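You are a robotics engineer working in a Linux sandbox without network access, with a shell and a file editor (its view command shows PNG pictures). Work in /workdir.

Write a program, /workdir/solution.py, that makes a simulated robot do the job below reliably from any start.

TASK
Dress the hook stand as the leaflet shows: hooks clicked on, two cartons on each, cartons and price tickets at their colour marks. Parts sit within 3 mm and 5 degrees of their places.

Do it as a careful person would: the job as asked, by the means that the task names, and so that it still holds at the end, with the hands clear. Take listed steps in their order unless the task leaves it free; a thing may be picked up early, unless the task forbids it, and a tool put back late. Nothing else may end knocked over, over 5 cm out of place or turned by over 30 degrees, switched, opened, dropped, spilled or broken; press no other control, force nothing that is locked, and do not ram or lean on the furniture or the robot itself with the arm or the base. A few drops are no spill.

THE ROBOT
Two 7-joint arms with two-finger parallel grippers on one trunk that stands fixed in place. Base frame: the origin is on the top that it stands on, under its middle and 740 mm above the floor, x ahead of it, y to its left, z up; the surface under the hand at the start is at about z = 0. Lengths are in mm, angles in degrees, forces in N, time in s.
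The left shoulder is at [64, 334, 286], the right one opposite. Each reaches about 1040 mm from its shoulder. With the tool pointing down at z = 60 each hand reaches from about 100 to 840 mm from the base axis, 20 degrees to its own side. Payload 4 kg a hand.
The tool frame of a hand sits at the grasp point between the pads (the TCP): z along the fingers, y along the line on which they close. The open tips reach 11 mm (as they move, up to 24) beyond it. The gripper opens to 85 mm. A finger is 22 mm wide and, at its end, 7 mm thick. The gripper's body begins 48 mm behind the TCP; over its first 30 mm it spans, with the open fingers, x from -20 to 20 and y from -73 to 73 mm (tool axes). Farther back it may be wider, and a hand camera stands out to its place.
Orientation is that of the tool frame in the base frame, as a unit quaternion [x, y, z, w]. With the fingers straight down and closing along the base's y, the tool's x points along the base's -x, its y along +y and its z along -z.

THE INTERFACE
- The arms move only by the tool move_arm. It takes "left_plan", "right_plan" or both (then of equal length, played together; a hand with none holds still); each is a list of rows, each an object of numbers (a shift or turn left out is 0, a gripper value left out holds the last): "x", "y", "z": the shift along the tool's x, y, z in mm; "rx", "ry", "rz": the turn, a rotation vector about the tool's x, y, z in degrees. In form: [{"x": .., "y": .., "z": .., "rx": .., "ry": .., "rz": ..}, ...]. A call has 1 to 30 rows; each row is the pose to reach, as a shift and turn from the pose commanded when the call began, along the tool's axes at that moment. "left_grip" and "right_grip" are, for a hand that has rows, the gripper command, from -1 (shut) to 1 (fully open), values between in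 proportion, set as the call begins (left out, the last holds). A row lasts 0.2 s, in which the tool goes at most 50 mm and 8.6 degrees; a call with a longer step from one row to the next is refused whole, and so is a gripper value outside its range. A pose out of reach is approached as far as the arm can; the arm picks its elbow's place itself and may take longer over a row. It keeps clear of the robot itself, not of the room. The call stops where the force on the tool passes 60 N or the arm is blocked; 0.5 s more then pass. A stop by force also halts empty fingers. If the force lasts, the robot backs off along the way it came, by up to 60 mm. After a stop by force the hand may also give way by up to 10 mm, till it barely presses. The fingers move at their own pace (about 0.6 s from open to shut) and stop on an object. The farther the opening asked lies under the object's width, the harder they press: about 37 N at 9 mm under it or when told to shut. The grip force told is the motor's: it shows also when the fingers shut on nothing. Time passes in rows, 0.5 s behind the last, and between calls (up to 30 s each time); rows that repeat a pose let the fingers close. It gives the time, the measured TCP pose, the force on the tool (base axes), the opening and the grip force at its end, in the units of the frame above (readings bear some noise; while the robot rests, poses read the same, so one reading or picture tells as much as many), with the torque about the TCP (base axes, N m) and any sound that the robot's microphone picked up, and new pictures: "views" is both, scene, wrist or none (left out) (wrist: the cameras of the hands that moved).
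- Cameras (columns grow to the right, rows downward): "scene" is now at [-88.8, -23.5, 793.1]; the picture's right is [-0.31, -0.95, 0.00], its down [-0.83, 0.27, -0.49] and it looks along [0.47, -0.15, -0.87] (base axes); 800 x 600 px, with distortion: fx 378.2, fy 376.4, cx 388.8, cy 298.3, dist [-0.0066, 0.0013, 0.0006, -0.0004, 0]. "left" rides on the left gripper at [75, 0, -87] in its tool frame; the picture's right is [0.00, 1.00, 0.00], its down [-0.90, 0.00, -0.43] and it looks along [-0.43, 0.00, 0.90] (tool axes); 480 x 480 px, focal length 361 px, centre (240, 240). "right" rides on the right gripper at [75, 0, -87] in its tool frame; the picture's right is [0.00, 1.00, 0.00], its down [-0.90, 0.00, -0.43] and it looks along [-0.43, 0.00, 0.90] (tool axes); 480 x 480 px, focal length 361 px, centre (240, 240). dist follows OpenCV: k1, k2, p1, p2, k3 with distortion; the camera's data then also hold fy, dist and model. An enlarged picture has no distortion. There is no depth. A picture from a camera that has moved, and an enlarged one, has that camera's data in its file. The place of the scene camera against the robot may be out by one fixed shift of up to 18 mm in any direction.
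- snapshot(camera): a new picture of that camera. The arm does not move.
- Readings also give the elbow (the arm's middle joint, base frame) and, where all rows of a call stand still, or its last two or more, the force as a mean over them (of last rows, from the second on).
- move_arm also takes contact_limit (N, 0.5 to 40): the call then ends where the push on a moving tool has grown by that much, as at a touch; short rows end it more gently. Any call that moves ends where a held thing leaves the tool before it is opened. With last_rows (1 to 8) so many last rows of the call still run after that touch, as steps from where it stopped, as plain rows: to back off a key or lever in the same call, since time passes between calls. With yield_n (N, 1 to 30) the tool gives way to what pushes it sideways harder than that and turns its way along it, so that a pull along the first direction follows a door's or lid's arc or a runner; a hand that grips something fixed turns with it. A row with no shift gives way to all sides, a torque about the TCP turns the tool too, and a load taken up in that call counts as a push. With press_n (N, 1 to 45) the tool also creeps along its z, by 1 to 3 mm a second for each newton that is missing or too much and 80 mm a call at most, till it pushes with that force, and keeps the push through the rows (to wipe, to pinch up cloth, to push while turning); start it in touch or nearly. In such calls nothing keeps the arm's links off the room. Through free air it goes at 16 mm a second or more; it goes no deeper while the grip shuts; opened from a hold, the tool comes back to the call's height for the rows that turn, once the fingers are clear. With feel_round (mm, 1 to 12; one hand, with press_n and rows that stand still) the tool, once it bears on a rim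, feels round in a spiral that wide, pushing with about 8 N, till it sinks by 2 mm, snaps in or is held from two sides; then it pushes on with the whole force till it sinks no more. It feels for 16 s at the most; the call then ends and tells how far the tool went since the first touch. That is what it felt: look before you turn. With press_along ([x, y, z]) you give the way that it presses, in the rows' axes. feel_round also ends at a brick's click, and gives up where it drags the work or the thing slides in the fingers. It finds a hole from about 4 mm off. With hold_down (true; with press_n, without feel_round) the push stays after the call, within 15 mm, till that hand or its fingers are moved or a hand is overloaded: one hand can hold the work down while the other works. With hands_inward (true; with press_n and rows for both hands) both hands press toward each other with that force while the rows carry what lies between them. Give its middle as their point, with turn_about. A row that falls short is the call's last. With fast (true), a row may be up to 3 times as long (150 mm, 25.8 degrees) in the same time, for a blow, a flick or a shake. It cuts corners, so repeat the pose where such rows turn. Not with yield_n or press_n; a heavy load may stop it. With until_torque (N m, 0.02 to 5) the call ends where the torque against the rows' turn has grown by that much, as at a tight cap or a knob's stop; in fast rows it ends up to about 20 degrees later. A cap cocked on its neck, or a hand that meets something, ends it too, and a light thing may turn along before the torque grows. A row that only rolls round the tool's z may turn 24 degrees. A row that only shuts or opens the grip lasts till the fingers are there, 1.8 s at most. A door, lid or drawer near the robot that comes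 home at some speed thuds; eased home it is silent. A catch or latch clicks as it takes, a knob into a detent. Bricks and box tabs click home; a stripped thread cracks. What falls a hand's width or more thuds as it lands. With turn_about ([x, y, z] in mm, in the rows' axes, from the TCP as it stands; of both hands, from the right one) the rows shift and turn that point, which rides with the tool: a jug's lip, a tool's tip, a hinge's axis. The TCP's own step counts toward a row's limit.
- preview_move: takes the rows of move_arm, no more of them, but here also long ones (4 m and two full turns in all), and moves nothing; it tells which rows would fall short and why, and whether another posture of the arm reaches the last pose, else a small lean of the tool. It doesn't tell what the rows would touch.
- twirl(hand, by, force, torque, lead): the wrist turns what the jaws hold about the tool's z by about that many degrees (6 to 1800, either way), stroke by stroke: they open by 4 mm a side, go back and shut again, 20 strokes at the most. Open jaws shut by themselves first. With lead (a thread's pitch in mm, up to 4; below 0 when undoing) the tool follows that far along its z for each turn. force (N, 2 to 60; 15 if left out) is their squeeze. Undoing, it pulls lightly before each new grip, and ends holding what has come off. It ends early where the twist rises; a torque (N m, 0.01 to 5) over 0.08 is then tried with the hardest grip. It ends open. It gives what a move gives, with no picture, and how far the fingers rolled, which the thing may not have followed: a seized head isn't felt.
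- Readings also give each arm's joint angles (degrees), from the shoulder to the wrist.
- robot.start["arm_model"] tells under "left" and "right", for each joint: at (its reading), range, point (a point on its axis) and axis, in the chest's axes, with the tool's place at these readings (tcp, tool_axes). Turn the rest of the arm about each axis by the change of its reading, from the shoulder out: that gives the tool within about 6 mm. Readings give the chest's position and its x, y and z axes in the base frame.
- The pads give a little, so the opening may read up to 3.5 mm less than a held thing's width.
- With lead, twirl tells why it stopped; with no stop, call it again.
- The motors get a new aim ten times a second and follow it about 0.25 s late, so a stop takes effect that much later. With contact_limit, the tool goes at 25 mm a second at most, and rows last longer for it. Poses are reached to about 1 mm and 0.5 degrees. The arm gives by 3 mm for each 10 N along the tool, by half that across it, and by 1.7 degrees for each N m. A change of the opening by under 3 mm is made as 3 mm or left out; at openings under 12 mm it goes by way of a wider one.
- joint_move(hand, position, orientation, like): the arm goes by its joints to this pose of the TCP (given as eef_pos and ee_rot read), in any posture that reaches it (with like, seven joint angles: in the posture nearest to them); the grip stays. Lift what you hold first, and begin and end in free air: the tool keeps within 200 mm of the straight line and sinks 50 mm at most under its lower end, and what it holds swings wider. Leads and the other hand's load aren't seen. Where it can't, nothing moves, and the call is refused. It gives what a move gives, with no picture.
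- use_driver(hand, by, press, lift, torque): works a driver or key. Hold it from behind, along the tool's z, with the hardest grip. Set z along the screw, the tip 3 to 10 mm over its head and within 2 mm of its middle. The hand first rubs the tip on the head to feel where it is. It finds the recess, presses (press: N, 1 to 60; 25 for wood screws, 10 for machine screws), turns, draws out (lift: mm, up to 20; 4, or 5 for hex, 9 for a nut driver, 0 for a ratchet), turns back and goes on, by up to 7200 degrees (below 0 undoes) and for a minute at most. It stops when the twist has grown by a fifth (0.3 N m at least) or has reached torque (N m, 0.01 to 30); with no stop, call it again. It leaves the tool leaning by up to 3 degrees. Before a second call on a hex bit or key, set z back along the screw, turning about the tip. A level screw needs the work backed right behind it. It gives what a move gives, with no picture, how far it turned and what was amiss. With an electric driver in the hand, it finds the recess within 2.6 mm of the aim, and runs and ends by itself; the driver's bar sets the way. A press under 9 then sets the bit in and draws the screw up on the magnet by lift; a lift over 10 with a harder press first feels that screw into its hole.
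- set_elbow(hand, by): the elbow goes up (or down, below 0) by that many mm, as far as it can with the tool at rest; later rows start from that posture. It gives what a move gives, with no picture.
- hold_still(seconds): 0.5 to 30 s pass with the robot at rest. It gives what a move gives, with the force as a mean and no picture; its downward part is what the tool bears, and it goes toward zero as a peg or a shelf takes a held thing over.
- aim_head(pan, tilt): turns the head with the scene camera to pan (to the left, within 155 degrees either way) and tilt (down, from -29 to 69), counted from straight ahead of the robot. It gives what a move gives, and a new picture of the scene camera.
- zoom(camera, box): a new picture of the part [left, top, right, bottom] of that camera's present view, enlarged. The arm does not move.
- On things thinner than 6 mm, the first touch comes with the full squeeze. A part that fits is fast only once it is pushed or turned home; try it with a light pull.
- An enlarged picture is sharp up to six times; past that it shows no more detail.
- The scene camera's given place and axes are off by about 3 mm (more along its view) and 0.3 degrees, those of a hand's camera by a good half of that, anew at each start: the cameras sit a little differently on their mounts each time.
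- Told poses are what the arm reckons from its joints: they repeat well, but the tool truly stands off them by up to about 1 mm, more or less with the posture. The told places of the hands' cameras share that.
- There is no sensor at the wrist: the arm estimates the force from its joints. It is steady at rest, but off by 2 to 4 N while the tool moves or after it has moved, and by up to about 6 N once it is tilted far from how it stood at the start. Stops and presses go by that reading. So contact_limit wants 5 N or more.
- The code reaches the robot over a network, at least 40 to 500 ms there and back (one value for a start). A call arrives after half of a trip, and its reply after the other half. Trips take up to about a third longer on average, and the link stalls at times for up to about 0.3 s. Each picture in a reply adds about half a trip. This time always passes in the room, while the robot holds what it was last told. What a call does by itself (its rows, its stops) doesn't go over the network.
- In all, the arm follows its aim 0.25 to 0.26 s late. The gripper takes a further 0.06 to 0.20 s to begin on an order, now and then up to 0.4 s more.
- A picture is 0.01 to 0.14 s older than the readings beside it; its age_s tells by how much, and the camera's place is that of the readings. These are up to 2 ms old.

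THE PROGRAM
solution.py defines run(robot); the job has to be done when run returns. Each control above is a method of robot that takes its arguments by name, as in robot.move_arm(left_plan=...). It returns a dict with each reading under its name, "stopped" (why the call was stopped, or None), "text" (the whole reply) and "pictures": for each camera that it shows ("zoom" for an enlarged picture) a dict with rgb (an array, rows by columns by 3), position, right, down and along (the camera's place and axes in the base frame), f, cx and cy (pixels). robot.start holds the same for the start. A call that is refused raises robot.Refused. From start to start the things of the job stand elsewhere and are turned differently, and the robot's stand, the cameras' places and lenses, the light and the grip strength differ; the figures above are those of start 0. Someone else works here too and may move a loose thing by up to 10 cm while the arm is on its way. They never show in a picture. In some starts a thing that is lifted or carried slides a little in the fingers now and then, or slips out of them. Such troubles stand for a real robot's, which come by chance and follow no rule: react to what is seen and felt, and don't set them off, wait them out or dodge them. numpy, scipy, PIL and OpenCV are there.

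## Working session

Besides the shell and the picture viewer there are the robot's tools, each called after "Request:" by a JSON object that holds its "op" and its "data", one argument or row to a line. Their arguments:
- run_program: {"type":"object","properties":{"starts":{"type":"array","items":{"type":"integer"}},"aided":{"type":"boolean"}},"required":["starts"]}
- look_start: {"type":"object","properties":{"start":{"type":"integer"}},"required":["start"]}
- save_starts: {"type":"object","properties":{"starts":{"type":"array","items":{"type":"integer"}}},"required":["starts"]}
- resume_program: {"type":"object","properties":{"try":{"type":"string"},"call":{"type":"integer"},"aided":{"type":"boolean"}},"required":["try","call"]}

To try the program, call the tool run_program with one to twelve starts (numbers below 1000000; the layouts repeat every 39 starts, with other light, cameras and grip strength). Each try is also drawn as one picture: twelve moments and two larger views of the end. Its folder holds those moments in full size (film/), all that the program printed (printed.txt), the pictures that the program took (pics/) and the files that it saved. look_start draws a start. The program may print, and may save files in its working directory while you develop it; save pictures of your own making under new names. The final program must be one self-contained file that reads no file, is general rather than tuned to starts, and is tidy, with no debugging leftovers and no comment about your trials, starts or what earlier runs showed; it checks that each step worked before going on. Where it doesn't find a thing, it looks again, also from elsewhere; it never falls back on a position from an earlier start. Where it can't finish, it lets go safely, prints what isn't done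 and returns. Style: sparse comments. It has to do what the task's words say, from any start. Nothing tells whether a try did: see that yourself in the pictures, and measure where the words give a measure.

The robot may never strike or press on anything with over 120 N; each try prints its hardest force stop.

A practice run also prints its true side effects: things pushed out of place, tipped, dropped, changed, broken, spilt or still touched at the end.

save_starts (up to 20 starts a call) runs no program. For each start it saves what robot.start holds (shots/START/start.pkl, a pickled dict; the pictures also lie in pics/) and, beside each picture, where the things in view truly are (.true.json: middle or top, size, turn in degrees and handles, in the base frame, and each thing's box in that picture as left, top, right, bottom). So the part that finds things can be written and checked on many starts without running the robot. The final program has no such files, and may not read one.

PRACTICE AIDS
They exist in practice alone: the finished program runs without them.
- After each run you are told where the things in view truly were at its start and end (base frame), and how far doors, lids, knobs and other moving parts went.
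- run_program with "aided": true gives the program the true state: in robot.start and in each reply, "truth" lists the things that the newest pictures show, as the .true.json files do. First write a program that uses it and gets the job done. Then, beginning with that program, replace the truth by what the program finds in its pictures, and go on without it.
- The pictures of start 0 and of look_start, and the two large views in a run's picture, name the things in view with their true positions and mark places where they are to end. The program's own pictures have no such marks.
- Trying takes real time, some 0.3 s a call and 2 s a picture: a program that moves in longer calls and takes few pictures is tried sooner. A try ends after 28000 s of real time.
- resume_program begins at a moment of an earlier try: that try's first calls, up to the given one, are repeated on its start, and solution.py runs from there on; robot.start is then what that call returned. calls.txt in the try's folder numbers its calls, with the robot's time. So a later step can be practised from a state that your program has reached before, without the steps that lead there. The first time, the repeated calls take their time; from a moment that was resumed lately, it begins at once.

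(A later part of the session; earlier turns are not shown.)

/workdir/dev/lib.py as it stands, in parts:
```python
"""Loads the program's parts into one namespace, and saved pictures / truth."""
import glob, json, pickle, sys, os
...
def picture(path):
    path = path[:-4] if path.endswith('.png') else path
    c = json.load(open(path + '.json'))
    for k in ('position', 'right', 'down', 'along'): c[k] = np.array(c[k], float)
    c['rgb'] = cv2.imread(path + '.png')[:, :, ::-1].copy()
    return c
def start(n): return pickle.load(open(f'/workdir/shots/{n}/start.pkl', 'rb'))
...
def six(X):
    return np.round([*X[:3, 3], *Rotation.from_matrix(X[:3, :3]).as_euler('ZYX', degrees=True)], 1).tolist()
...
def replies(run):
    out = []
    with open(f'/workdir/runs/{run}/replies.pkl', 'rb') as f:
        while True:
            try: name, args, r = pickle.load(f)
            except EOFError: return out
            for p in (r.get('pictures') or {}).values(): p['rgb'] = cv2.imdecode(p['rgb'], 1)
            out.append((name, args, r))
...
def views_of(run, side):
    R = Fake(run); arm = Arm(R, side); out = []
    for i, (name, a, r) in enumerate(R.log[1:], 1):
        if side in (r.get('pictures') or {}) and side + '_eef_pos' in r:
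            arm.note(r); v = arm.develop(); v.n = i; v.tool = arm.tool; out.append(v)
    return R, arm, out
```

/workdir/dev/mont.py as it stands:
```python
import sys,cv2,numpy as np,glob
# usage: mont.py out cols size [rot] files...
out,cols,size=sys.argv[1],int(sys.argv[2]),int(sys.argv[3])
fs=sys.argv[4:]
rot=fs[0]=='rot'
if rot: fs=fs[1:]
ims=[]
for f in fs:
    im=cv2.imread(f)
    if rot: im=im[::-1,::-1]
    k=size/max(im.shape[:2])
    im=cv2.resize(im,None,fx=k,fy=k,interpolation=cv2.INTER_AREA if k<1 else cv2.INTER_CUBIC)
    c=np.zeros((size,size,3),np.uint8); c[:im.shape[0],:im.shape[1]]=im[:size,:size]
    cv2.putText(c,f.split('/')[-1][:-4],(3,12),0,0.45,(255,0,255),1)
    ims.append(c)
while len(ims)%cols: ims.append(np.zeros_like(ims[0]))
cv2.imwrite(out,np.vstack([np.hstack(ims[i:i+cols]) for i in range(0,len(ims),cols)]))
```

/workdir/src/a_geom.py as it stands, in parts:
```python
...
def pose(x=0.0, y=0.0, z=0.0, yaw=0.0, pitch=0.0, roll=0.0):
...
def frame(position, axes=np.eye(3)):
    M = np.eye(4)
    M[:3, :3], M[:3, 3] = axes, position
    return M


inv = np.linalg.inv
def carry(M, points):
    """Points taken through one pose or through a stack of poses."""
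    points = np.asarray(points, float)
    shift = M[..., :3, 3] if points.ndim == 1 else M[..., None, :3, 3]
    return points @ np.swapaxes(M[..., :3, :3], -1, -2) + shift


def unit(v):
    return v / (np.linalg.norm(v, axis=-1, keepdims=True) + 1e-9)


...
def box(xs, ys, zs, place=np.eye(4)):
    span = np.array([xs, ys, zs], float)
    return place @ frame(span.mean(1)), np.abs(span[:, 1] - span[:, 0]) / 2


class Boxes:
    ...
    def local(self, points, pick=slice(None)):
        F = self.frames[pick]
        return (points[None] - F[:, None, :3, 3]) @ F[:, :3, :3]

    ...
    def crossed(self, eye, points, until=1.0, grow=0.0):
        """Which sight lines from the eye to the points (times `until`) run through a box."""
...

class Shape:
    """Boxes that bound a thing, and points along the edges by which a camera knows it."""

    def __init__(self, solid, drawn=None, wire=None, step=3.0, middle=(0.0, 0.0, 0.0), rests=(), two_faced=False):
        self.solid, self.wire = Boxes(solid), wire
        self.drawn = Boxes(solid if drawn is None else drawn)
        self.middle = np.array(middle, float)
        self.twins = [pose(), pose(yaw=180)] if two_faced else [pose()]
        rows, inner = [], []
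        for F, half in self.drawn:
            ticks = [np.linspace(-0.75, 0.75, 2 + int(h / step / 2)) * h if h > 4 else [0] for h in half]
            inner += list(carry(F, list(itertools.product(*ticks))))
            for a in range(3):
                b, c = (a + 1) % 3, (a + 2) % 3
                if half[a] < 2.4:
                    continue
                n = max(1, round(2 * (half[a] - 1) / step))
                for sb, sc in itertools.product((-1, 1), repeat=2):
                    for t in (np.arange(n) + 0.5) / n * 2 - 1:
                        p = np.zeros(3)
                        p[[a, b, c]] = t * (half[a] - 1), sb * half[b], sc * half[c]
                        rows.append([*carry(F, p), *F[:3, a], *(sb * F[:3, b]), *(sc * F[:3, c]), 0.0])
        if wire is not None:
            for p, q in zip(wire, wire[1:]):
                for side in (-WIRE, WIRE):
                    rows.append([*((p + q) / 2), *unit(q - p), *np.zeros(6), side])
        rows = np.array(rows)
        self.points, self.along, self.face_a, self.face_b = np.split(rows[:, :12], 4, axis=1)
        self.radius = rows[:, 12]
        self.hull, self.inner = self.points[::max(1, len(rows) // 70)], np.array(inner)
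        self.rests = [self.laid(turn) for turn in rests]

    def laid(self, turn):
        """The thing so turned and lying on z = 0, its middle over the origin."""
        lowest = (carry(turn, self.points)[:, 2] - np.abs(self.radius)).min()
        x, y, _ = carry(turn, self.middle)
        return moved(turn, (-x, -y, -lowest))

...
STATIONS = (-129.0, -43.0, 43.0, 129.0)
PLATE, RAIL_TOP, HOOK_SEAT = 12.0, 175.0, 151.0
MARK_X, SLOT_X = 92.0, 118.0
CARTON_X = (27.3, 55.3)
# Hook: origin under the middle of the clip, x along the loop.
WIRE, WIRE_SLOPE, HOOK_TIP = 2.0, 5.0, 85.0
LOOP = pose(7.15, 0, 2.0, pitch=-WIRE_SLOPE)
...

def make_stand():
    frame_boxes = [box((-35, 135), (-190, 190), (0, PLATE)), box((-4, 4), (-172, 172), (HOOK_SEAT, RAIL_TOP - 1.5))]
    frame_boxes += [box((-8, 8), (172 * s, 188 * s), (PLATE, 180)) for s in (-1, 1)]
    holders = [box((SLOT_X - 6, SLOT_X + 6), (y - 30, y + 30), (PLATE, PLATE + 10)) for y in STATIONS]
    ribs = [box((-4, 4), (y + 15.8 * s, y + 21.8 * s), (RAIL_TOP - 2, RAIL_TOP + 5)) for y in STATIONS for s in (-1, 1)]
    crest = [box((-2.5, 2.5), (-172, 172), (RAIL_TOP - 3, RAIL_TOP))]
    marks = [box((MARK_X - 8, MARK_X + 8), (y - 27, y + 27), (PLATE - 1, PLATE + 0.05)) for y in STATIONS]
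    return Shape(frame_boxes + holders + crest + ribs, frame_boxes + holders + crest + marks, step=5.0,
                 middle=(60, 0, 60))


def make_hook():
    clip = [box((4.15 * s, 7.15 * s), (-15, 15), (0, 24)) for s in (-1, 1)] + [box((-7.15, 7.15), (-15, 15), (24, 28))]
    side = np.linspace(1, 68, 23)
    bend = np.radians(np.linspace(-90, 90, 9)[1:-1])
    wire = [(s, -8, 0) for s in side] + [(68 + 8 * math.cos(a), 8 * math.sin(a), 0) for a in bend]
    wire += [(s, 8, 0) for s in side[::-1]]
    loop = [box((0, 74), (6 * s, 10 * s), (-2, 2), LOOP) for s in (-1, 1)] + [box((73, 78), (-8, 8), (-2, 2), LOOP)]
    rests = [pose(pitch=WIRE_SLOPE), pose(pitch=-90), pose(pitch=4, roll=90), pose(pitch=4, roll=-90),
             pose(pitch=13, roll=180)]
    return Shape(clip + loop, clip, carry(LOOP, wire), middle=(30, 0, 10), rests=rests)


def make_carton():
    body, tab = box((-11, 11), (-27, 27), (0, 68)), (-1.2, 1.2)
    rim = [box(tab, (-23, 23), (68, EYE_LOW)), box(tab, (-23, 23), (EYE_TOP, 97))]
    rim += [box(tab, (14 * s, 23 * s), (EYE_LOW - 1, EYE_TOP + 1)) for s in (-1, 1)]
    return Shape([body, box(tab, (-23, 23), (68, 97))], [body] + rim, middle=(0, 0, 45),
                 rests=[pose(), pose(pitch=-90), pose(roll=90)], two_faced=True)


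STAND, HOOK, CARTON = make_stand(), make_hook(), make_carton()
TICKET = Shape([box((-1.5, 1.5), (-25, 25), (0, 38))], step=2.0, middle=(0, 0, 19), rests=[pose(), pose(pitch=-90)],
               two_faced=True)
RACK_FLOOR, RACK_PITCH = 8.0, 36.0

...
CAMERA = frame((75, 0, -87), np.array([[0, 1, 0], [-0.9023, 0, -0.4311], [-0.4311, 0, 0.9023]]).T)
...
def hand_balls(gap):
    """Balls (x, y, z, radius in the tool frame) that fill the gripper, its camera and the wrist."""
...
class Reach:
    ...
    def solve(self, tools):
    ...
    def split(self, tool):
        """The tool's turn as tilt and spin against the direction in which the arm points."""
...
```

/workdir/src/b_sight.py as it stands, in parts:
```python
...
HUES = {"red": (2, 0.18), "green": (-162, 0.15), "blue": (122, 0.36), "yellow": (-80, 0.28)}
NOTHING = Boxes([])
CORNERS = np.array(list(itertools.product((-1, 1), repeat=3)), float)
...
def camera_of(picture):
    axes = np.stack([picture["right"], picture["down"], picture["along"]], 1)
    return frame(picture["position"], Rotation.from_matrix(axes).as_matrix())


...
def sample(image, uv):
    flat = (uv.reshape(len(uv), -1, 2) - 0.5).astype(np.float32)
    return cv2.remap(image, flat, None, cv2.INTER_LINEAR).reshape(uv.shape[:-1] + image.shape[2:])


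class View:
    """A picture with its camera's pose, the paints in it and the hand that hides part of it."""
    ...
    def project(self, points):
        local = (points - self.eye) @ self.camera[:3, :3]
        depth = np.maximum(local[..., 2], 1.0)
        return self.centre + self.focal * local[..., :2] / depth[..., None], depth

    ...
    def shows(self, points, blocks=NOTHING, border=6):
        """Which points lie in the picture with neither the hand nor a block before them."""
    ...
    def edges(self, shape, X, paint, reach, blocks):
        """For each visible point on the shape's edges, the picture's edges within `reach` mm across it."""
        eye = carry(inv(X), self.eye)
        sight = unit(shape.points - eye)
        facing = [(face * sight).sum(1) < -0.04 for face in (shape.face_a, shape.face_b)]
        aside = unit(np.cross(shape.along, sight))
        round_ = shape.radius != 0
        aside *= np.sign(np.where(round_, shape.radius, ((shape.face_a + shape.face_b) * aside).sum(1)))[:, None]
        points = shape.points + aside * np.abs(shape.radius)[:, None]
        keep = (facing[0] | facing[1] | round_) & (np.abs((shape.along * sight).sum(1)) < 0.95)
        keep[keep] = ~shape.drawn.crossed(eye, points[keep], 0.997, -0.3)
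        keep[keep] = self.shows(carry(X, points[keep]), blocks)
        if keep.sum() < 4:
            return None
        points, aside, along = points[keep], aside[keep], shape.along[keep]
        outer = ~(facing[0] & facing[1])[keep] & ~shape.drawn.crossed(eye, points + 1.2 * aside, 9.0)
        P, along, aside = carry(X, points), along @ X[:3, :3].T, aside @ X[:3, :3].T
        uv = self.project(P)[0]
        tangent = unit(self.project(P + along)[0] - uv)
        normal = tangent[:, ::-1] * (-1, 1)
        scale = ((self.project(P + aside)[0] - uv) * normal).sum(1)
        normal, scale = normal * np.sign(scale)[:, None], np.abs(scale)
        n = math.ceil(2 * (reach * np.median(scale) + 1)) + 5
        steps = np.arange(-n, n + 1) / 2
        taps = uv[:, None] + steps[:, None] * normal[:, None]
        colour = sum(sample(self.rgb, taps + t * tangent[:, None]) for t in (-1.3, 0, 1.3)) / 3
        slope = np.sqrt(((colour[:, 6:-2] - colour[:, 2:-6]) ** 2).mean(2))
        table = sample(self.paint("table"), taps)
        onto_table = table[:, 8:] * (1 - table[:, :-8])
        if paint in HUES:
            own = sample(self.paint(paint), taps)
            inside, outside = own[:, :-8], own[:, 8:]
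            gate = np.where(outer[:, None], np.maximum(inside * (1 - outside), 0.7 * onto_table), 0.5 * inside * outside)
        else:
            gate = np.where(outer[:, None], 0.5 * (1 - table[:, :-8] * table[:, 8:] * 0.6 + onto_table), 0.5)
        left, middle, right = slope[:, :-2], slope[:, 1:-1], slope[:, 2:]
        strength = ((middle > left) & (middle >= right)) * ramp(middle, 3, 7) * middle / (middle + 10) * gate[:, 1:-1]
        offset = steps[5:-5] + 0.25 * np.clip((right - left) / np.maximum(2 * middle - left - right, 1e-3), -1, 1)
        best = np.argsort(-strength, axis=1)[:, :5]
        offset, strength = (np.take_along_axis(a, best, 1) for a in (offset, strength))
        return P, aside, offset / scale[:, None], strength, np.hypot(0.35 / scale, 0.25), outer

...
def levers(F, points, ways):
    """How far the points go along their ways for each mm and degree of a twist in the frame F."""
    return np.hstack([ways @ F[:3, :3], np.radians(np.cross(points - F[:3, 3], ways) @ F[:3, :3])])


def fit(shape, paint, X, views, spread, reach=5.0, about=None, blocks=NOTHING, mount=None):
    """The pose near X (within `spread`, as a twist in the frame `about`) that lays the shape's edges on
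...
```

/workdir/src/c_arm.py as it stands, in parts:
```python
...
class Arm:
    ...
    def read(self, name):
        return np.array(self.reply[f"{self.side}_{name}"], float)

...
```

View /tmp/m.png

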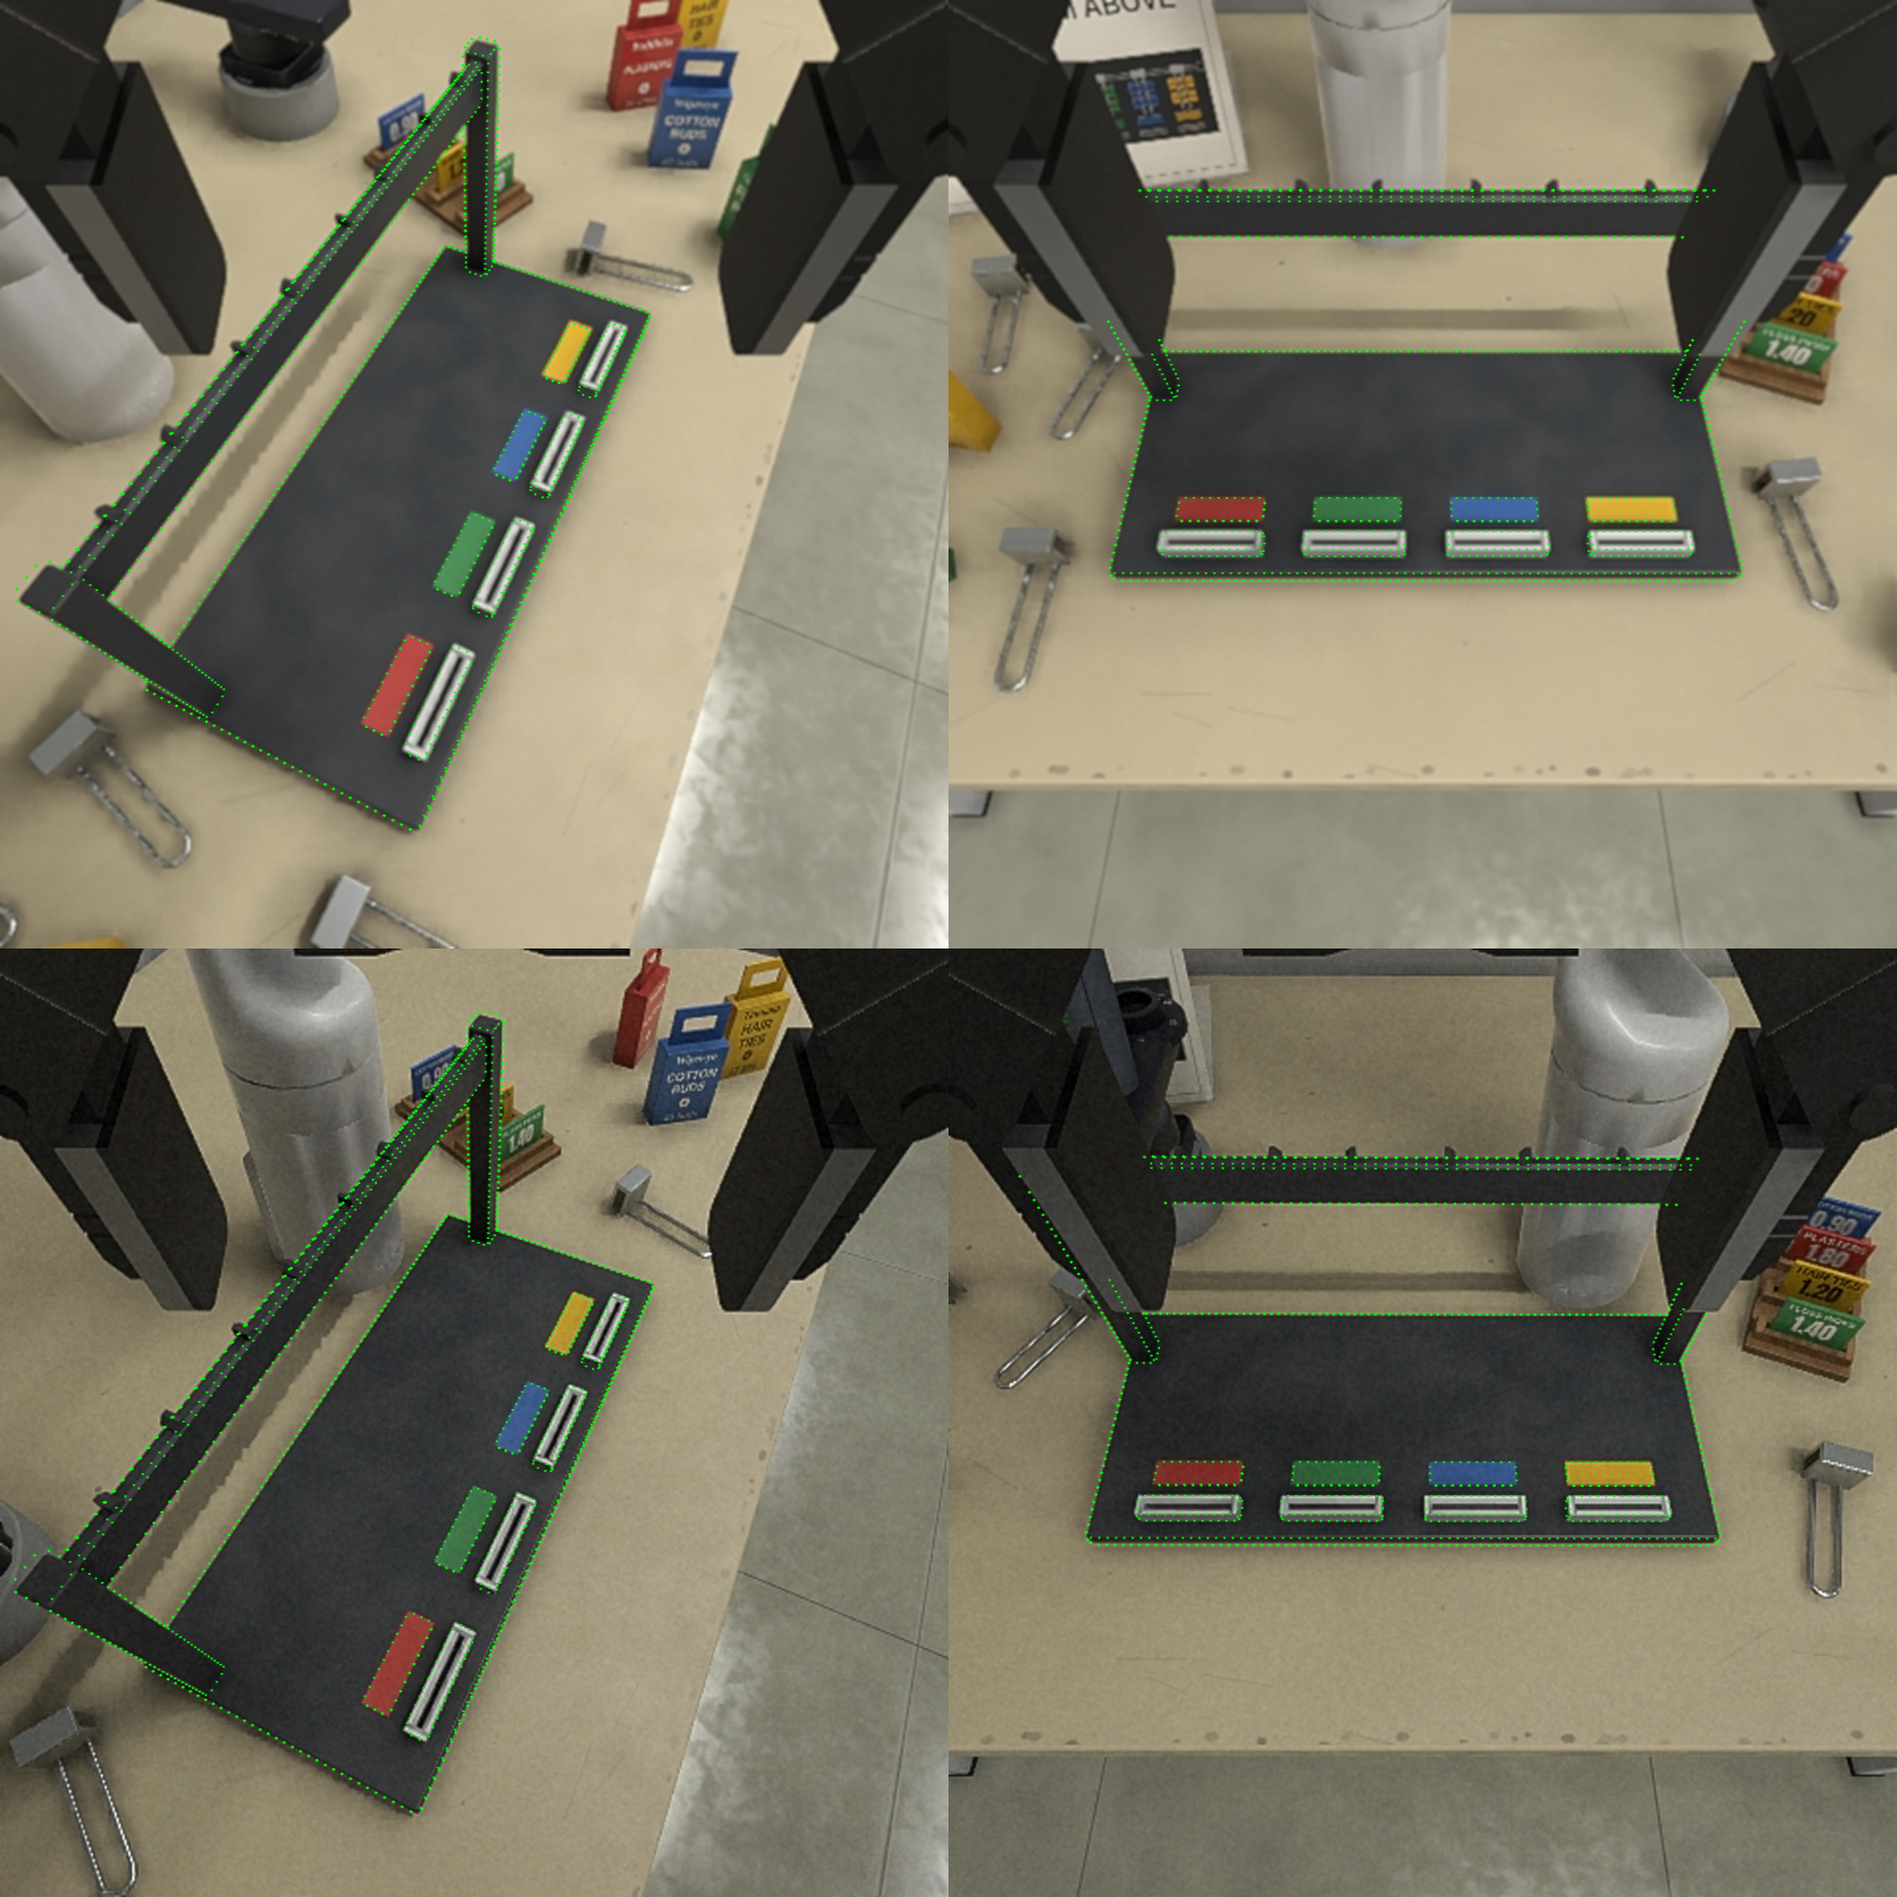

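```bash
cd /workdir && cat > dev/ba.py <<'EOF'
from lib import *
from scipy.spatial import cKDTree
def owner(shape):
    """box index of each edge sample"""
    loc = np.abs(np.abs(shape.drawn.local(shape.points)) - shape.drawn.halves[:, None])
    s = np.sort(loc, 2)[..., :2].sum(2) + 10 * np.maximum(np.abs(shape.drawn.local(shape.points)) - shape.drawn.halves[:, None], 0).max(2)
    return s.argmin(0)
def ba(shape, paint, obs, groups, spread, anchors=(), show=True):
    """obs: (view, X, blocks[, paint]); groups: name per drawn box"""
    own = owner(shape); tree = cKDTree(shape.points)
    names = [f'{g}.{f}' for g in list(dict.fromkeys(groups)) + ['wire'] for f in ('x+', 'x-', 'y', 'z+', 'z-', 'r')]
    rows, rhs, W, tags = [], [], [], []
    for k, (v, X, blocks, *p) in enumerate(obs):
        P, aside, off, st, noise, outer = v.edges(shape, X, p[0] if p else paint, 1.5, blocks)
        L = carry(inv(X), P); A = aside @ X[:3, :3]
        idx = tree.query(L)[1]
        sc = st * np.exp(-.5 * (off / (1.0 + noise[:, None])) ** 2); j = sc.argmax(1); n = np.arange(len(j))
        ok = (sc[n, j] > .12) & (np.abs(off[n, j]) < 2)
        J = np.zeros((len(P), len(names) + 6 * len(obs)))
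        J[:, len(names) + 6 * k:len(names) + 6 * k + 6] = levers(X @ frame(shape.middle), P, aside)
        for i in n:
            if shape.radius[idx[i]] != 0 and not shape.face_a[idx[i]].any():
                J[i, names.index('wire.r')] = 1; J[i, names.index('wire.y')] = A[i, 1] * np.clip(shape.points[idx[i], 1] / 8, -1, 1)
                J[i, names.index('wire.z+')] = A[i, 2]; J[i, names.index('wire.x+')] = A[i, 0] * (shape.points[idx[i], 0] > 70)
                J[i, names.index('wire.z-')] = A[i, 2] * shape.points[idx[i], 0] / 80
                continue
            g = groups[own[idx[i]]]; fa, fb = shape.face_a[idx[i]], shape.face_b[idx[i]]
            for f in (fa, fb):
                a = np.abs(f).argmax(); nm = 'y' if a == 1 else 'xyz'[a] + '+-'[int(f[a] < 0)]
                J[i, names.index(f'{g}.{nm}')] += f @ A[i]
            sight = unit(L[i] - carry(inv(X), v.eye))
            crease = fa @ sight < -.04 and fb @ sight < -.04
            J[i, names.index(f'{g}.r')] = -.293 * (fa + fb) @ A[i] if crease else 1 - (fa + fb) @ A[i]
            if crease: noise[i] *= 3
        rows.append(J[ok]); rhs.append(off[n, j][ok]); W.append(1 / noise[ok] ** 2)
    J, r, W = np.vstack(rows), np.concatenate(rhs), np.concatenate(W)
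    pr = np.concatenate([[1e5 if n in anchors else 1 for n in names], np.tile(1 / np.array(spread, float) ** 2, len(obs))])
    w = W.copy()
    for _ in range(8):
        H = J.T @ (J * w[:, None] / 10) + np.diag(pr); x = np.linalg.solve(H, J.T @ (w * r / 10))
        e = r - J @ x; w = W / (1 + W * e ** 2 * 2)
    sd = np.sqrt(np.diag(np.linalg.inv(H)))
    for g in list(dict.fromkeys(groups)) + ['wire']:
        print(g.ljust(8), '  '.join(f"{n.split('.')[1]} {x[i]:+.2f}({sd[i]:.2f})" for i, n in enumerate(names) if n.startswith(g + '.')))
    print('mad before', np.median(np.abs(r)), 'after', np.median(np.abs(e)))
    return x[len(names):].reshape(-1, 6)
def old_view(path, gap):
    p = picture('/workdir/runs/' + path); C = camera_of(p); T = C @ inv(CAMERA)
    b = hand_balls(gap); b = b[b[:, 2] > -90]; b[:, :3] = carry(T, b[:, :3])
    s = start(0)['pictures']['right']
    v = View(p, C, View(s, camera_of(s)).balance, b); v.tool = T
    return v
EOF
cat > /tmp/t.py <<'EOF'
import sys,time; sys.path.insert(0,'/workdir/dev')
from ba import *
obs=[]
for n,S0 in ((0,(255,-300)),(4,(155,-250)),(12,(155,-300)),(13,(305,-250)),(19,(155,200)),(20,(205,-300))):
    R,arm,vs=views_of(f'011_start{n}','left' if n==19 else 'right')
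    for v in vs[1:6]:
        r=fit(STAND,'stand',pose(*S0),[v],(5,5,5,.5,.5,.5),8)
        if r.support>.75 and r.seen>150: obs.append((v,r.X,NOTHING))
for f,g in (('008_start0/pics/009_right',30),('008_start0/pics/013_right',45),('008_start0/pics/033_right',54),('008_start0/pics/008_right',30),('007_start0/pics/012_right',85),('007_start0/pics/015_right',85),('007_start0/pics/020_right',85),('007_start0/pics/023_right',85)):
    v=old_view(f,g); r=fit(STAND,'stand',pose(255,-300),[v],(5,5,5,.5,.5,.5),8); print(f,six(r.X),r[1:])
    if r.support>.55 and r.seen>60: obs.append((v,r.X,NOTHING))
print(len(obs))
groups=['plate','rail','post','post']+['holder']*4+['crest']+['mark']*4
d=ba(STAND,'stand',obs,groups,(5,5,5,1,1,1),anchors=('mark.r','mark.z+'))
print(np.round(d.mean(0),2))
EOF
python3 /tmp/t.py
```

```text
008_start0/pics/009_right [253.3, -302.1, -0.9, 0.2, -0.6, -0.3] (np.float64(0.79), 200, np.float32(0.9501203))
008_start0/pics/013_right [253.0, -302.3, -1.7, 0.3, -0.6, -0.3] (np.float64(0.7832512315270936), 203, np.float32(0.9520891))
008_start0/pics/033_right [253.2, -302.5, -0.6, 0.2, -0.2, -0.2] (np.float64(0.6338028169014085), 142, np.float32(0.9817934))
008_start0/pics/008_right [253.9, -301.9, -0.3, 0.1, -0.7, -0.1] (np.float64(0.7094594594594594), 148, np.float32(0.91098076))
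007_start0/pics/012_right [252.8, -301.4, -1.0, -0.0, -0.5, -0.1] (np.float64(0.8698630136986302), 438, np.float32(0.9702653))
007_start0/pics/015_right [255.3, -301.2, 1.1, -0.2, -0.4, 0.2] (np.float64(0.6357142857142857), 420, np.float32(0.9681805))
007_start0/pics/020_right [251.9, -301.5, 0.3, -0.0, 0.3, 0.2] (np.float64(0.9642857142857143), 56, np.float32(0.9749577))
007_start0/pics/023_right [253.8, -302.5, 0.0, -0.0, -0.5, -0.1] (np.float64(0.5362318840579711), 138, np.float32(0.96795106))
34
plate    x+ -0.26(0.29)  x- -0.37(0.31)  y -0.27(0.09)  z+ -1.29(0.25)  z- -2.66(0.32)  r +0.43(0.38)
rail     x+ +0.32(0.34)  x- -0.55(0.34)  y +0.10(0.34)  z+ -0.04(0.33)  z- -0.35(0.29)  r +0.09(0.58)
post     x+ -0.08(0.31)  x- -0.51(0.32)  y -0.30(0.07)  z+ -1.80(0.37)  z- +0.32(0.37)  r +1.66(0.38)
holder   x+ +0.20(0.29)  x- +0.36(0.29)  y +0.26(0.11)  z+ -0.47(0.28)  z- +0.04(0.30)  r -0.67(0.38)
crest    x+ -0.13(0.39)  x- +0.70(0.37)  y +0.71(0.51)  z+ -0.60(0.30)  z- +0.00(1.00)  r +1.00(0.69)
mark     x+ +0.44(0.29)  x- +0.33(0.29)  y +0.38(0.08)  z+ +0.00(0.00)  z- -0.98(0.28)  r -0.00(0.00)
wire     x+ +0.00(1.00)  x- +0.00(1.00)  y +0.00(1.00)  z+ +0.00(1.00)  z- +0.00(1.00)  r +0.00(1.00)
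mad before 0.3455671426388174 after 0.14304001737987487
[ 0.38 -0.    1.52  0.01  0.31 -0.  ]
```

```bash
cd /workdir && python3 dev/mont.py /tmp/m.png 4 480 rot runs/007_start0/pics/0{13,14,16,17,21,22,24,25}_zoom.png
```

```text
(no output)
```

View /tmp/m.png

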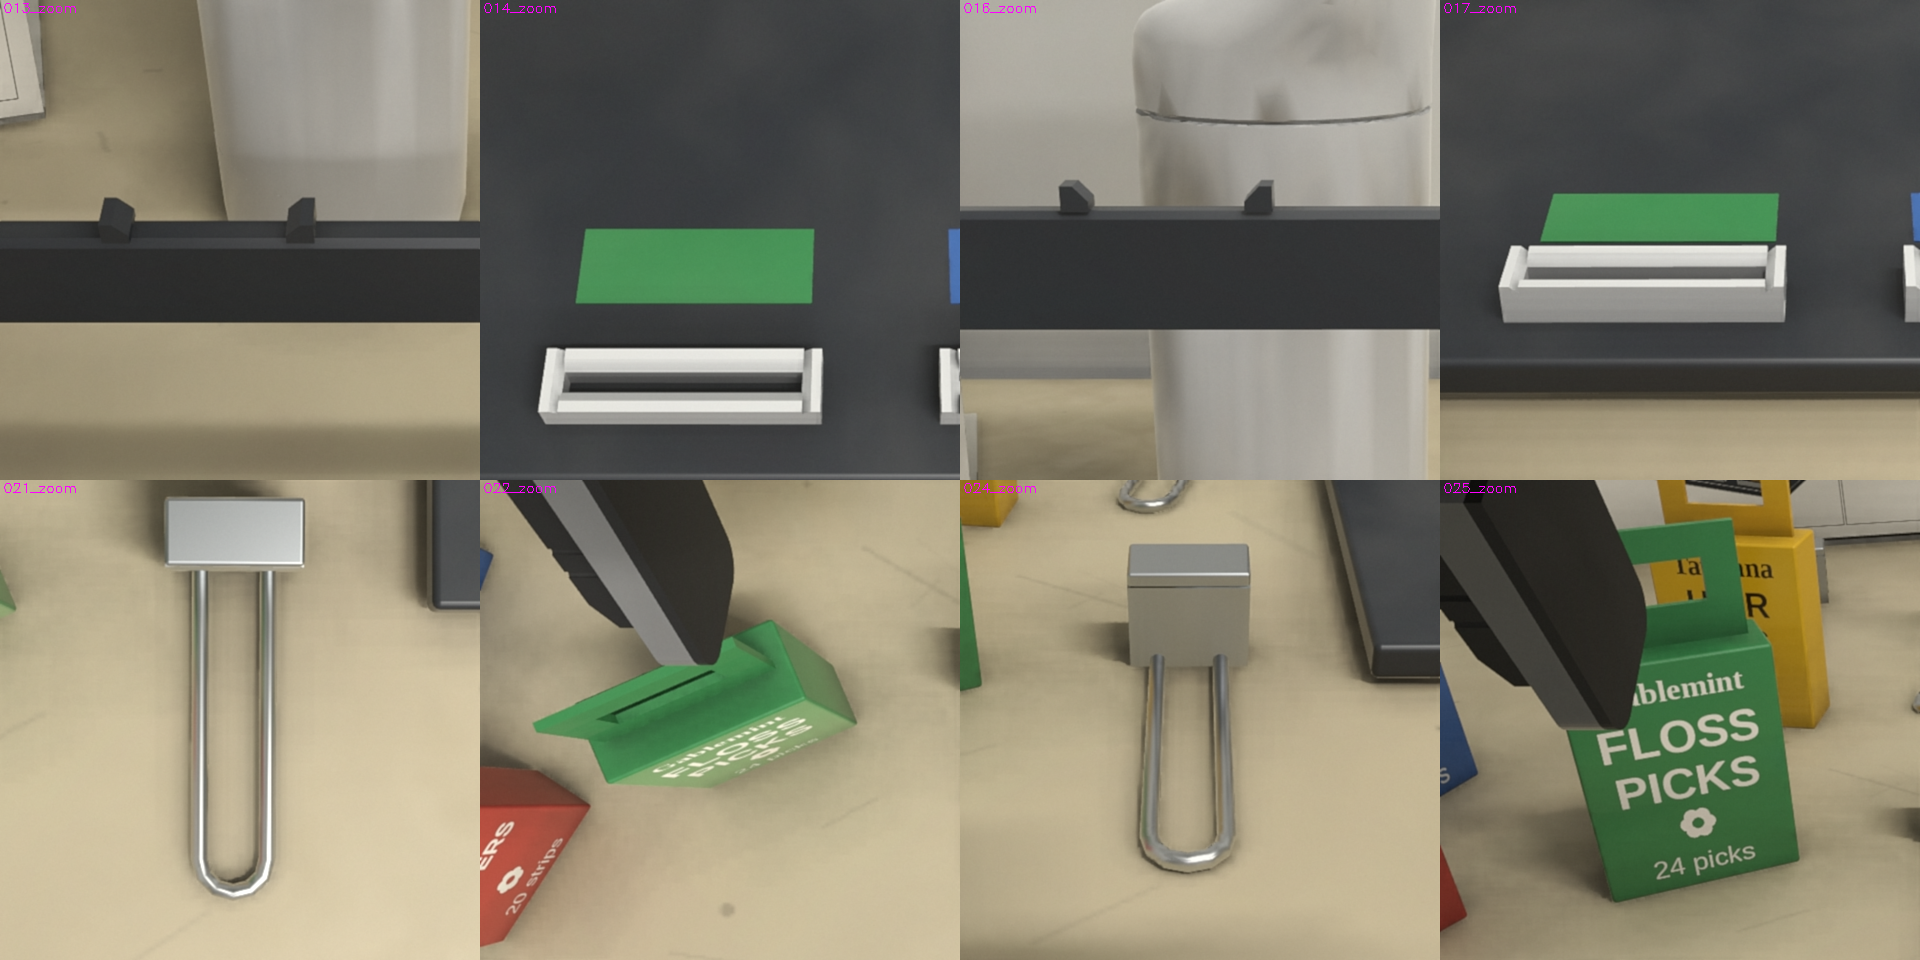

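```bash
cd /workdir && python3 - <<'EOF'
p='/workdir/src/a_geom.py'
s=open(p).read()
a=s.index('class Shape:'); b=s.index('    def laid(')
s=s[:a]+'''class Shape:
    """Boxes that bound a thing, and points along the edges by which a camera knows it."""

    def __init__(self, solid, drawn, middle, bevels=(), wire=None, step=3.0, rests=(), two_faced=False):
        self.solid, self.drawn, self.wire = Boxes(solid), Boxes(drawn), wire
        self.middle = np.array(middle, float)
        self.twins = [pose(), pose(yaw=180)] if two_faced else [pose()]
        rows, inner = [], []
        for (F, half), bevel in itertools.zip_longest(self.drawn, bevels, fillvalue=0.0):
            ticks = [np.linspace(-0.75, 0.75, 2 + int(h / step / 2)) * h if h > 4 else [0] for h in half]
            inner += list(carry(F, list(itertools.product(*ticks))))
            for a in np.flatnonzero(half > 2.4):
                b, c = (a + 1) % 3, (a + 2) % 3
                n = max(1, round(2 * (half[a] - 1) / step))
                for sb, sc, t in itertools.product((-1, 1), (-1, 1), (np.arange(n) + 0.5) / n * 2 - 1):
                    p = np.zeros(3)
                    p[[a, b, c]] = t * (half[a] - 1), sb * half[b], sc * half[c]
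                    rows.append([*carry(F, p), *F[:3, a], *(sb * F[:3, b]), *(sc * F[:3, c]), bevel, 0])
        if wire is not None:
            for (p, q), side in itertools.product(zip(wire, wire[1:]), (-1, 1)):
                rows.append([*((p + q) / 2), *unit(q - p), *np.zeros(6), WIRE, side])
        rows = np.array(rows)
        self.points, self.along, self.face_a, self.face_b = np.split(rows[:, :12], 4, axis=1)
        self.radius, self.side = rows[:, 12], rows[:, 13]
        self.hull, self.inner = self.points[::max(1, len(rows) // 70)], np.array(inner)
        self.rests = [self.laid(turn) for turn in rests]

'''+s[b:]
s=s.replace("lowest = (carry(turn, self.points)[:, 2] - np.abs(self.radius)).min()","lowest = (carry(turn, self.points)[:, 2] - WIRE * np.abs(self.side)).min()")
s=s.replace('''    return Shape(frame_boxes + holders + crest + ribs, frame_boxes + holders + crest + marks, step=5.0,
                 middle=(60, 0, 60))''','''    return Shape(frame_boxes + holders + crest + ribs, frame_boxes + holders + crest + marks, (60, 0, 60),
                 bevels=(2.5, 0, 2, 2), step=5.0)''')
s=s.replace("return Shape(clip + loop, clip, carry(LOOP, wire), middle=(30, 0, 10), rests=rests)","return Shape(clip + loop, clip, (30, 0, 10), bevels=(0, 0, 1), wire=carry(LOOP, wire), rests=rests)")
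s=s.replace("[body] + rim, middle=(0, 0, 45),","[body] + rim, (0, 0, 45),")
a=s.index('STAND, HOOK, CARTON = '); b=s.index('RACK_FLOOR')
s=s[:a]+'''def make_ticket():
    card = [box((-1.5, 1.5), (-25, 25), (0, 38))]
    return Shape(card, card, (0, 0, 19), step=2.0, rests=[pose(), pose(pitch=-90)], two_faced=True)


STAND, HOOK, CARTON, TICKET = make_stand(), make_hook(), make_carton(), make_ticket()
'''+s[b:]
open(p,'w').write(s)
p='/workdir/src/b_sight.py'
s=open(p).read()
a=s.index('        round_ = shape.radius != 0'); b=s.index('        uv = self.project(P)[0]\n        tangent')
s=s[:a]+'''        corner, crease = shape.face_a + shape.face_b, facing[0] & facing[1]
        aside *= np.sign(shape.side + (corner * aside).sum(1))[:, None]
        keep = (facing[0] | facing[1] | (shape.side != 0)) & (np.abs((shape.along * sight).sum(1)) < 0.95)
        keep[keep] = ~shape.drawn.crossed(eye, shape.points[keep], 0.997, -0.3)
        keep[keep] = self.shows(carry(X, shape.points[keep]), blocks)
        if keep.sum() < 4:
            return None
        outer = ~crease[keep] & ~shape.drawn.crossed(eye, (shape.points + 1.2 * aside)[keep], 9.0)
        points = shape.points + shape.radius[:, None] * (np.where(crease[:, None], unit(corner), aside) - corner)
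        P, along, aside = carry(X, points[keep]), shape.along[keep] @ X[:3, :3].T, aside[keep] @ X[:3, :3].T
'''+s[b:]
s=s.replace('''        colour = sum(sample(self.rgb, taps + t * tangent[:, None]) for t in (-1.3, 0, 1.3)) / 3
''','''        colour = sum(sample(self.rgb, taps + t * tangent[:, None]) for t in (-1.3, 0, 1.3)) / 3
        colour = colour.mean((1, 2), keepdims=True).clip(20) ** (1 - GAMMA) * colour ** GAMMA / GAMMA
''')
s=s.replace("NOTHING = Boxes([])","GAMMA = 1.0\nNOTHING = Boxes([])")
s=s.replace("np.hypot(0.35 / scale, 0.25), outer","np.hypot(0.35 / scale, 0.25 + 0.5 * crease[keep]), outer")
open(p,'w').write(s)
EOF
sed -i 's/if shape.radius\[idx\[i\]\] != 0 and not shape.face_a\[idx\[i\]\].any():/if shape.side[idx[i]] != 0:/; s/            if crease: noise\[i\] \*= 3//' dev/ba.py
cat > /tmp/t.py <<'EOF'
import sys,time; sys.path.insert(0,'/workdir/dev')
from ba import *
import lib
V=[]
for n,S0 in ((0,(255,-300)),(4,(155,-250)),(12,(155,-300)),(13,(305,-250)),(19,(155,200)),(20,(205,-300))):
    R,arm,vs=views_of(f'011_start{n}','left' if n==19 else 'right')
    V+=[(v,S0) for v in vs[1:6]]
for f,g in (('008_start0/pics/009_right',30),('008_start0/pics/013_right',45),('008_start0/pics/033_right',54),('008_start0/pics/008_right',30),('007_start0/pics/012_right',85),('007_start0/pics/015_right',85),('007_start0/pics/020_right',85),('007_start0/pics/023_right',85),('007_start0/pics/013_zoom',85),('007_start0/pics/014_zoom',85),('007_start0/pics/016_zoom',85),('007_start0/pics/017_zoom',85)):
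  V.append((old_view(f,g),(255,-300)))
for lib.GAMMA in (1.0,1.6,2.2):
    obs=[]
    for v,S0 in V:
        r=fit(STAND,'stand',pose(*S0),[v],(5,5,5,.5,.5,.5),8)
        if r.support>.55 and r.seen>25: obs.append((v,r.X,NOTHING))
    print(lib.GAMMA,len(obs), np.round(np.mean([six(X)[2:] for v,X,_ in obs],0),2))
    groups=['plate','rail','post','post']+['holder']*4+['crest']+['mark']*4
    d=ba(STAND,'stand',obs,groups,(5,5,5,1,1,1),anchors=('mark.r','mark.z+','holder.r','rail.r','crest.r','mark.z-'))
    print(np.round(d.mean(0),2))
EOF
python3 /tmp/t.py
```

```text
1.0 40 [-0.48  0.03 -0.07 -0.03]
plate    x+ -0.24(0.29)  x- -0.53(0.30)  y -0.33(0.09)  z+ -1.43(0.18)  z- -2.50(0.22)  r -2.05(0.32)
rail     x+ +0.26(0.30)  x- -0.49(0.30)  y -0.03(0.33)  z+ -0.27(0.22)  z- -0.20(0.22)  r +0.00(0.00)
post     x+ +0.04(0.30)  x- -0.37(0.31)  y -0.26(0.06)  z+ -2.33(0.25)  z- +0.63(0.32)  r +0.14(0.34)
holder   x+ +0.40(0.28)  x- +0.45(0.28)  y +0.41(0.09)  z+ -0.48(0.18)  z- +0.33(0.21)  r -0.00(0.00)
crest    x+ -0.43(0.32)  x- +0.44(0.31)  y +0.30(0.50)  z+ -1.00(0.23)  z- +0.00(1.00)  r +0.00(0.00)
mark     x+ +0.34(0.28)  x- +0.27(0.28)  y +0.26(0.07)  z+ -0.00(0.00)  z- -0.00(0.00)  r +0.00(0.00)
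wire     x+ +0.00(1.00)  x- +0.00(1.00)  y +0.00(1.00)  z+ +0.00(1.00)  z- +0.00(1.00)  r +0.00(1.00)
mad before 0.3129516966056023 after 0.15285258618949796
[ 0.37 -0.03  0.89 -0.01  0.08  0.  ]
1.6 40 [-0.18  0.03 -0.02 -0.02]
plate    x+ -0.18(0.29)  x- -0.49(0.30)  y -0.29(0.09)  z+ -1.37(0.18)  z- -2.46(0.22)  r -2.11(0.32)
rail     x+ +0.25(0.30)  x- -0.41(0.30)  y -0.13(0.35)  z+ -0.22(0.22)  z- -0.04(0.22)  r +0.00(0.00)
post     x+ +0.12(0.30)  x- -0.21(0.31)  y -0.18(0.06)  z+ -2.33(0.25)  z- +0.76(0.31)  r +0.19(0.34)
holder   x+ +0.31(0.28)  x- +0.28(0.28)  y +0.30(0.08)  z+ -0.49(0.18)  z- +0.25(0.20)  r -0.00(0.00)
crest    x+ -0.39(0.32)  x- +0.55(0.31)  y +0.17(0.53)  z+ -1.00(0.22)  z- +0.00(1.00)  r +0.00(0.00)
mark     x+ +0.16(0.28)  x- +0.11(0.28)  y +0.11(0.07)  z+ -0.00(0.00)  z- -0.00(0.00)  r +0.00(0.00)
wire     x+ +0.00(1.00)  x- +0.00(1.00)  y +0.00(1.00)  z+ +0.00(1.00)  z- +0.00(1.00)  r +0.00(1.00)
mad before 0.24150044331455464 after 0.13998763100388395
[ 0.28 -0.02  0.69 -0.01  0.07  0.  ]
2.2 40 [ 0.06  0.03  0.01 -0.01]
plate    x+ -0.10(0.29)  x- -0.46(0.30)  y -0.24(0.09)  z+ -1.24(0.18)  z- -2.38(0.23)  r -2.13(0.32)
rail     x+ +0.22(0.30)  x- -0.31(0.31)  y -0.27(0.40)  z+ -0.18(0.22)  z- +0.15(0.22)  r -0.00(0.00)
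post     x+ +0.19(0.30)  x- -0.11(0.31)  y -0.11(0.06)  z+ -2.23(0.26)  z- +0.83(0.31)  r +0.21(0.35)
holder   x+ +0.22(0.28)  x- +0.15(0.28)  y +0.22(0.08)  z+ -0.50(0.17)  z- +0.17(0.20)  r -0.00(0.00)
crest    x+ -0.35(0.32)  x- +0.66(0.31)  y +0.06(0.54)  z+ -0.99(0.22)  z- +0.00(1.00)  r +0.00(0.00)
mark     x+ -0.02(0.28)  x- -0.06(0.28)  y -0.05(0.07)  z+ -0.00(0.00)  z- -0.00(0.00)  r +0.00(0.00)
wire     x+ +0.00(1.00)  x- +0.00(1.00)  y +0.00(1.00)  z+ +0.00(1.00)  z- +0.00(1.00)  r +0.00(1.00)
mad before 0.19562311435909494 after 0.13203861164407418
[ 0.18 -0.02  0.49 -0.01  0.05  0.  ]
```

```bash
cd /workdir && python3 - <<'EOF'
p='/workdir/src/a_geom.py'
s=open(p).read()
a=s.index('def make_stand'); b=s.index('def make_hook')
s=s[:a]+'''def make_stand():
    body = [box((-35, 135), (-190, 190), (1.2, PLATE)), box((-4, 4), (-172, 172), (HOOK_SEAT, RAIL_TOP - 2))]
    body += [box((-8, 8), (172 * s, 188 * s), (PLATE, 178)) for s in (-1, 1)]
    body += [box((SLOT_X - 6, SLOT_X + 6), (y - 30.2, y + 30.2), (PLATE, SLOT_TOP)) for y in STATIONS]
    body += [box((-2, 2), (-172, 172), (RAIL_TOP - 3, RAIL_TOP))]
    ribs = [box((-4, 4), (y + 15.8 * s, y + 21.8 * s), (RAIL_TOP - 2, RAIL_TOP + 5)) for y in STATIONS for s in (-1, 1)]
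    return Shape(body + ribs, body + MARKS, (60, 0, 60), bevels=(3, 0, 2, 2), step=5.0)


'''+s[b:]
s=s.replace('''MARK_X, SLOT_X = 92.0, 118.0
''','''SLOT_X, SLOT_TOP = 118.0, 21.7
MARKS = [box((84, 100), (y - 27, y + 27), (PLATE - 1, PLATE + 0.05)) for y in STATIONS]
''')
open(p,'w').write(s)
p='/workdir/src/b_sight.py'
s=open(p).read()
s=s.replace("GAMMA = 1.0","GAMMA = 2.2")
open(p,'w').write(s)
EOF
sed -i 's/for lib.GAMMA in (1.0,1.6,2.2)/for lib.GAMMA in (2.2,)/' /tmp/t.py; sed -i "s/'crest.r',/'crest.r','plate.r',/" /tmp/t.py; python3 /tmp/t.py
```

```text
2.2 40 [ 0.58  0.03  0.04 -0.02]
plate    x+ +0.23(0.28)  x- -0.04(0.30)  y +0.08(0.07)  z+ -0.38(0.16)  z- -0.11(0.19)  r -0.00(0.00)
rail     x+ +0.00(0.30)  x- -0.07(0.30)  y -0.16(0.39)  z+ -0.05(0.21)  z- +0.51(0.21)  r -0.00(0.00)
post     x+ +0.18(0.30)  x- +0.05(0.31)  y -0.11(0.06)  z+ -0.66(0.23)  z- +1.10(0.31)  r +0.29(0.34)
holder   x+ +0.28(0.28)  x- +0.04(0.28)  y -0.00(0.08)  z+ -0.06(0.17)  z- +0.06(0.20)  r -0.00(0.00)
crest    x+ +0.18(0.31)  x- +1.22(0.31)  y +0.00(1.00)  z+ -1.08(0.22)  z- +1.01(0.25)  r +0.00(0.00)
mark     x+ +0.09(0.28)  x- -0.15(0.28)  y -0.06(0.07)  z+ -0.00(0.00)  z- -0.00(0.00)  r +0.00(0.00)
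wire     x+ +0.00(1.00)  x- +0.00(1.00)  y +0.00(1.00)  z+ +0.00(1.00)  z- +0.00(1.00)  r +0.00(1.00)
mad before 0.20871449898369204 after 0.1458159887883131
[-0.05  0.01  0.03 -0.    0.07  0.  ]
```

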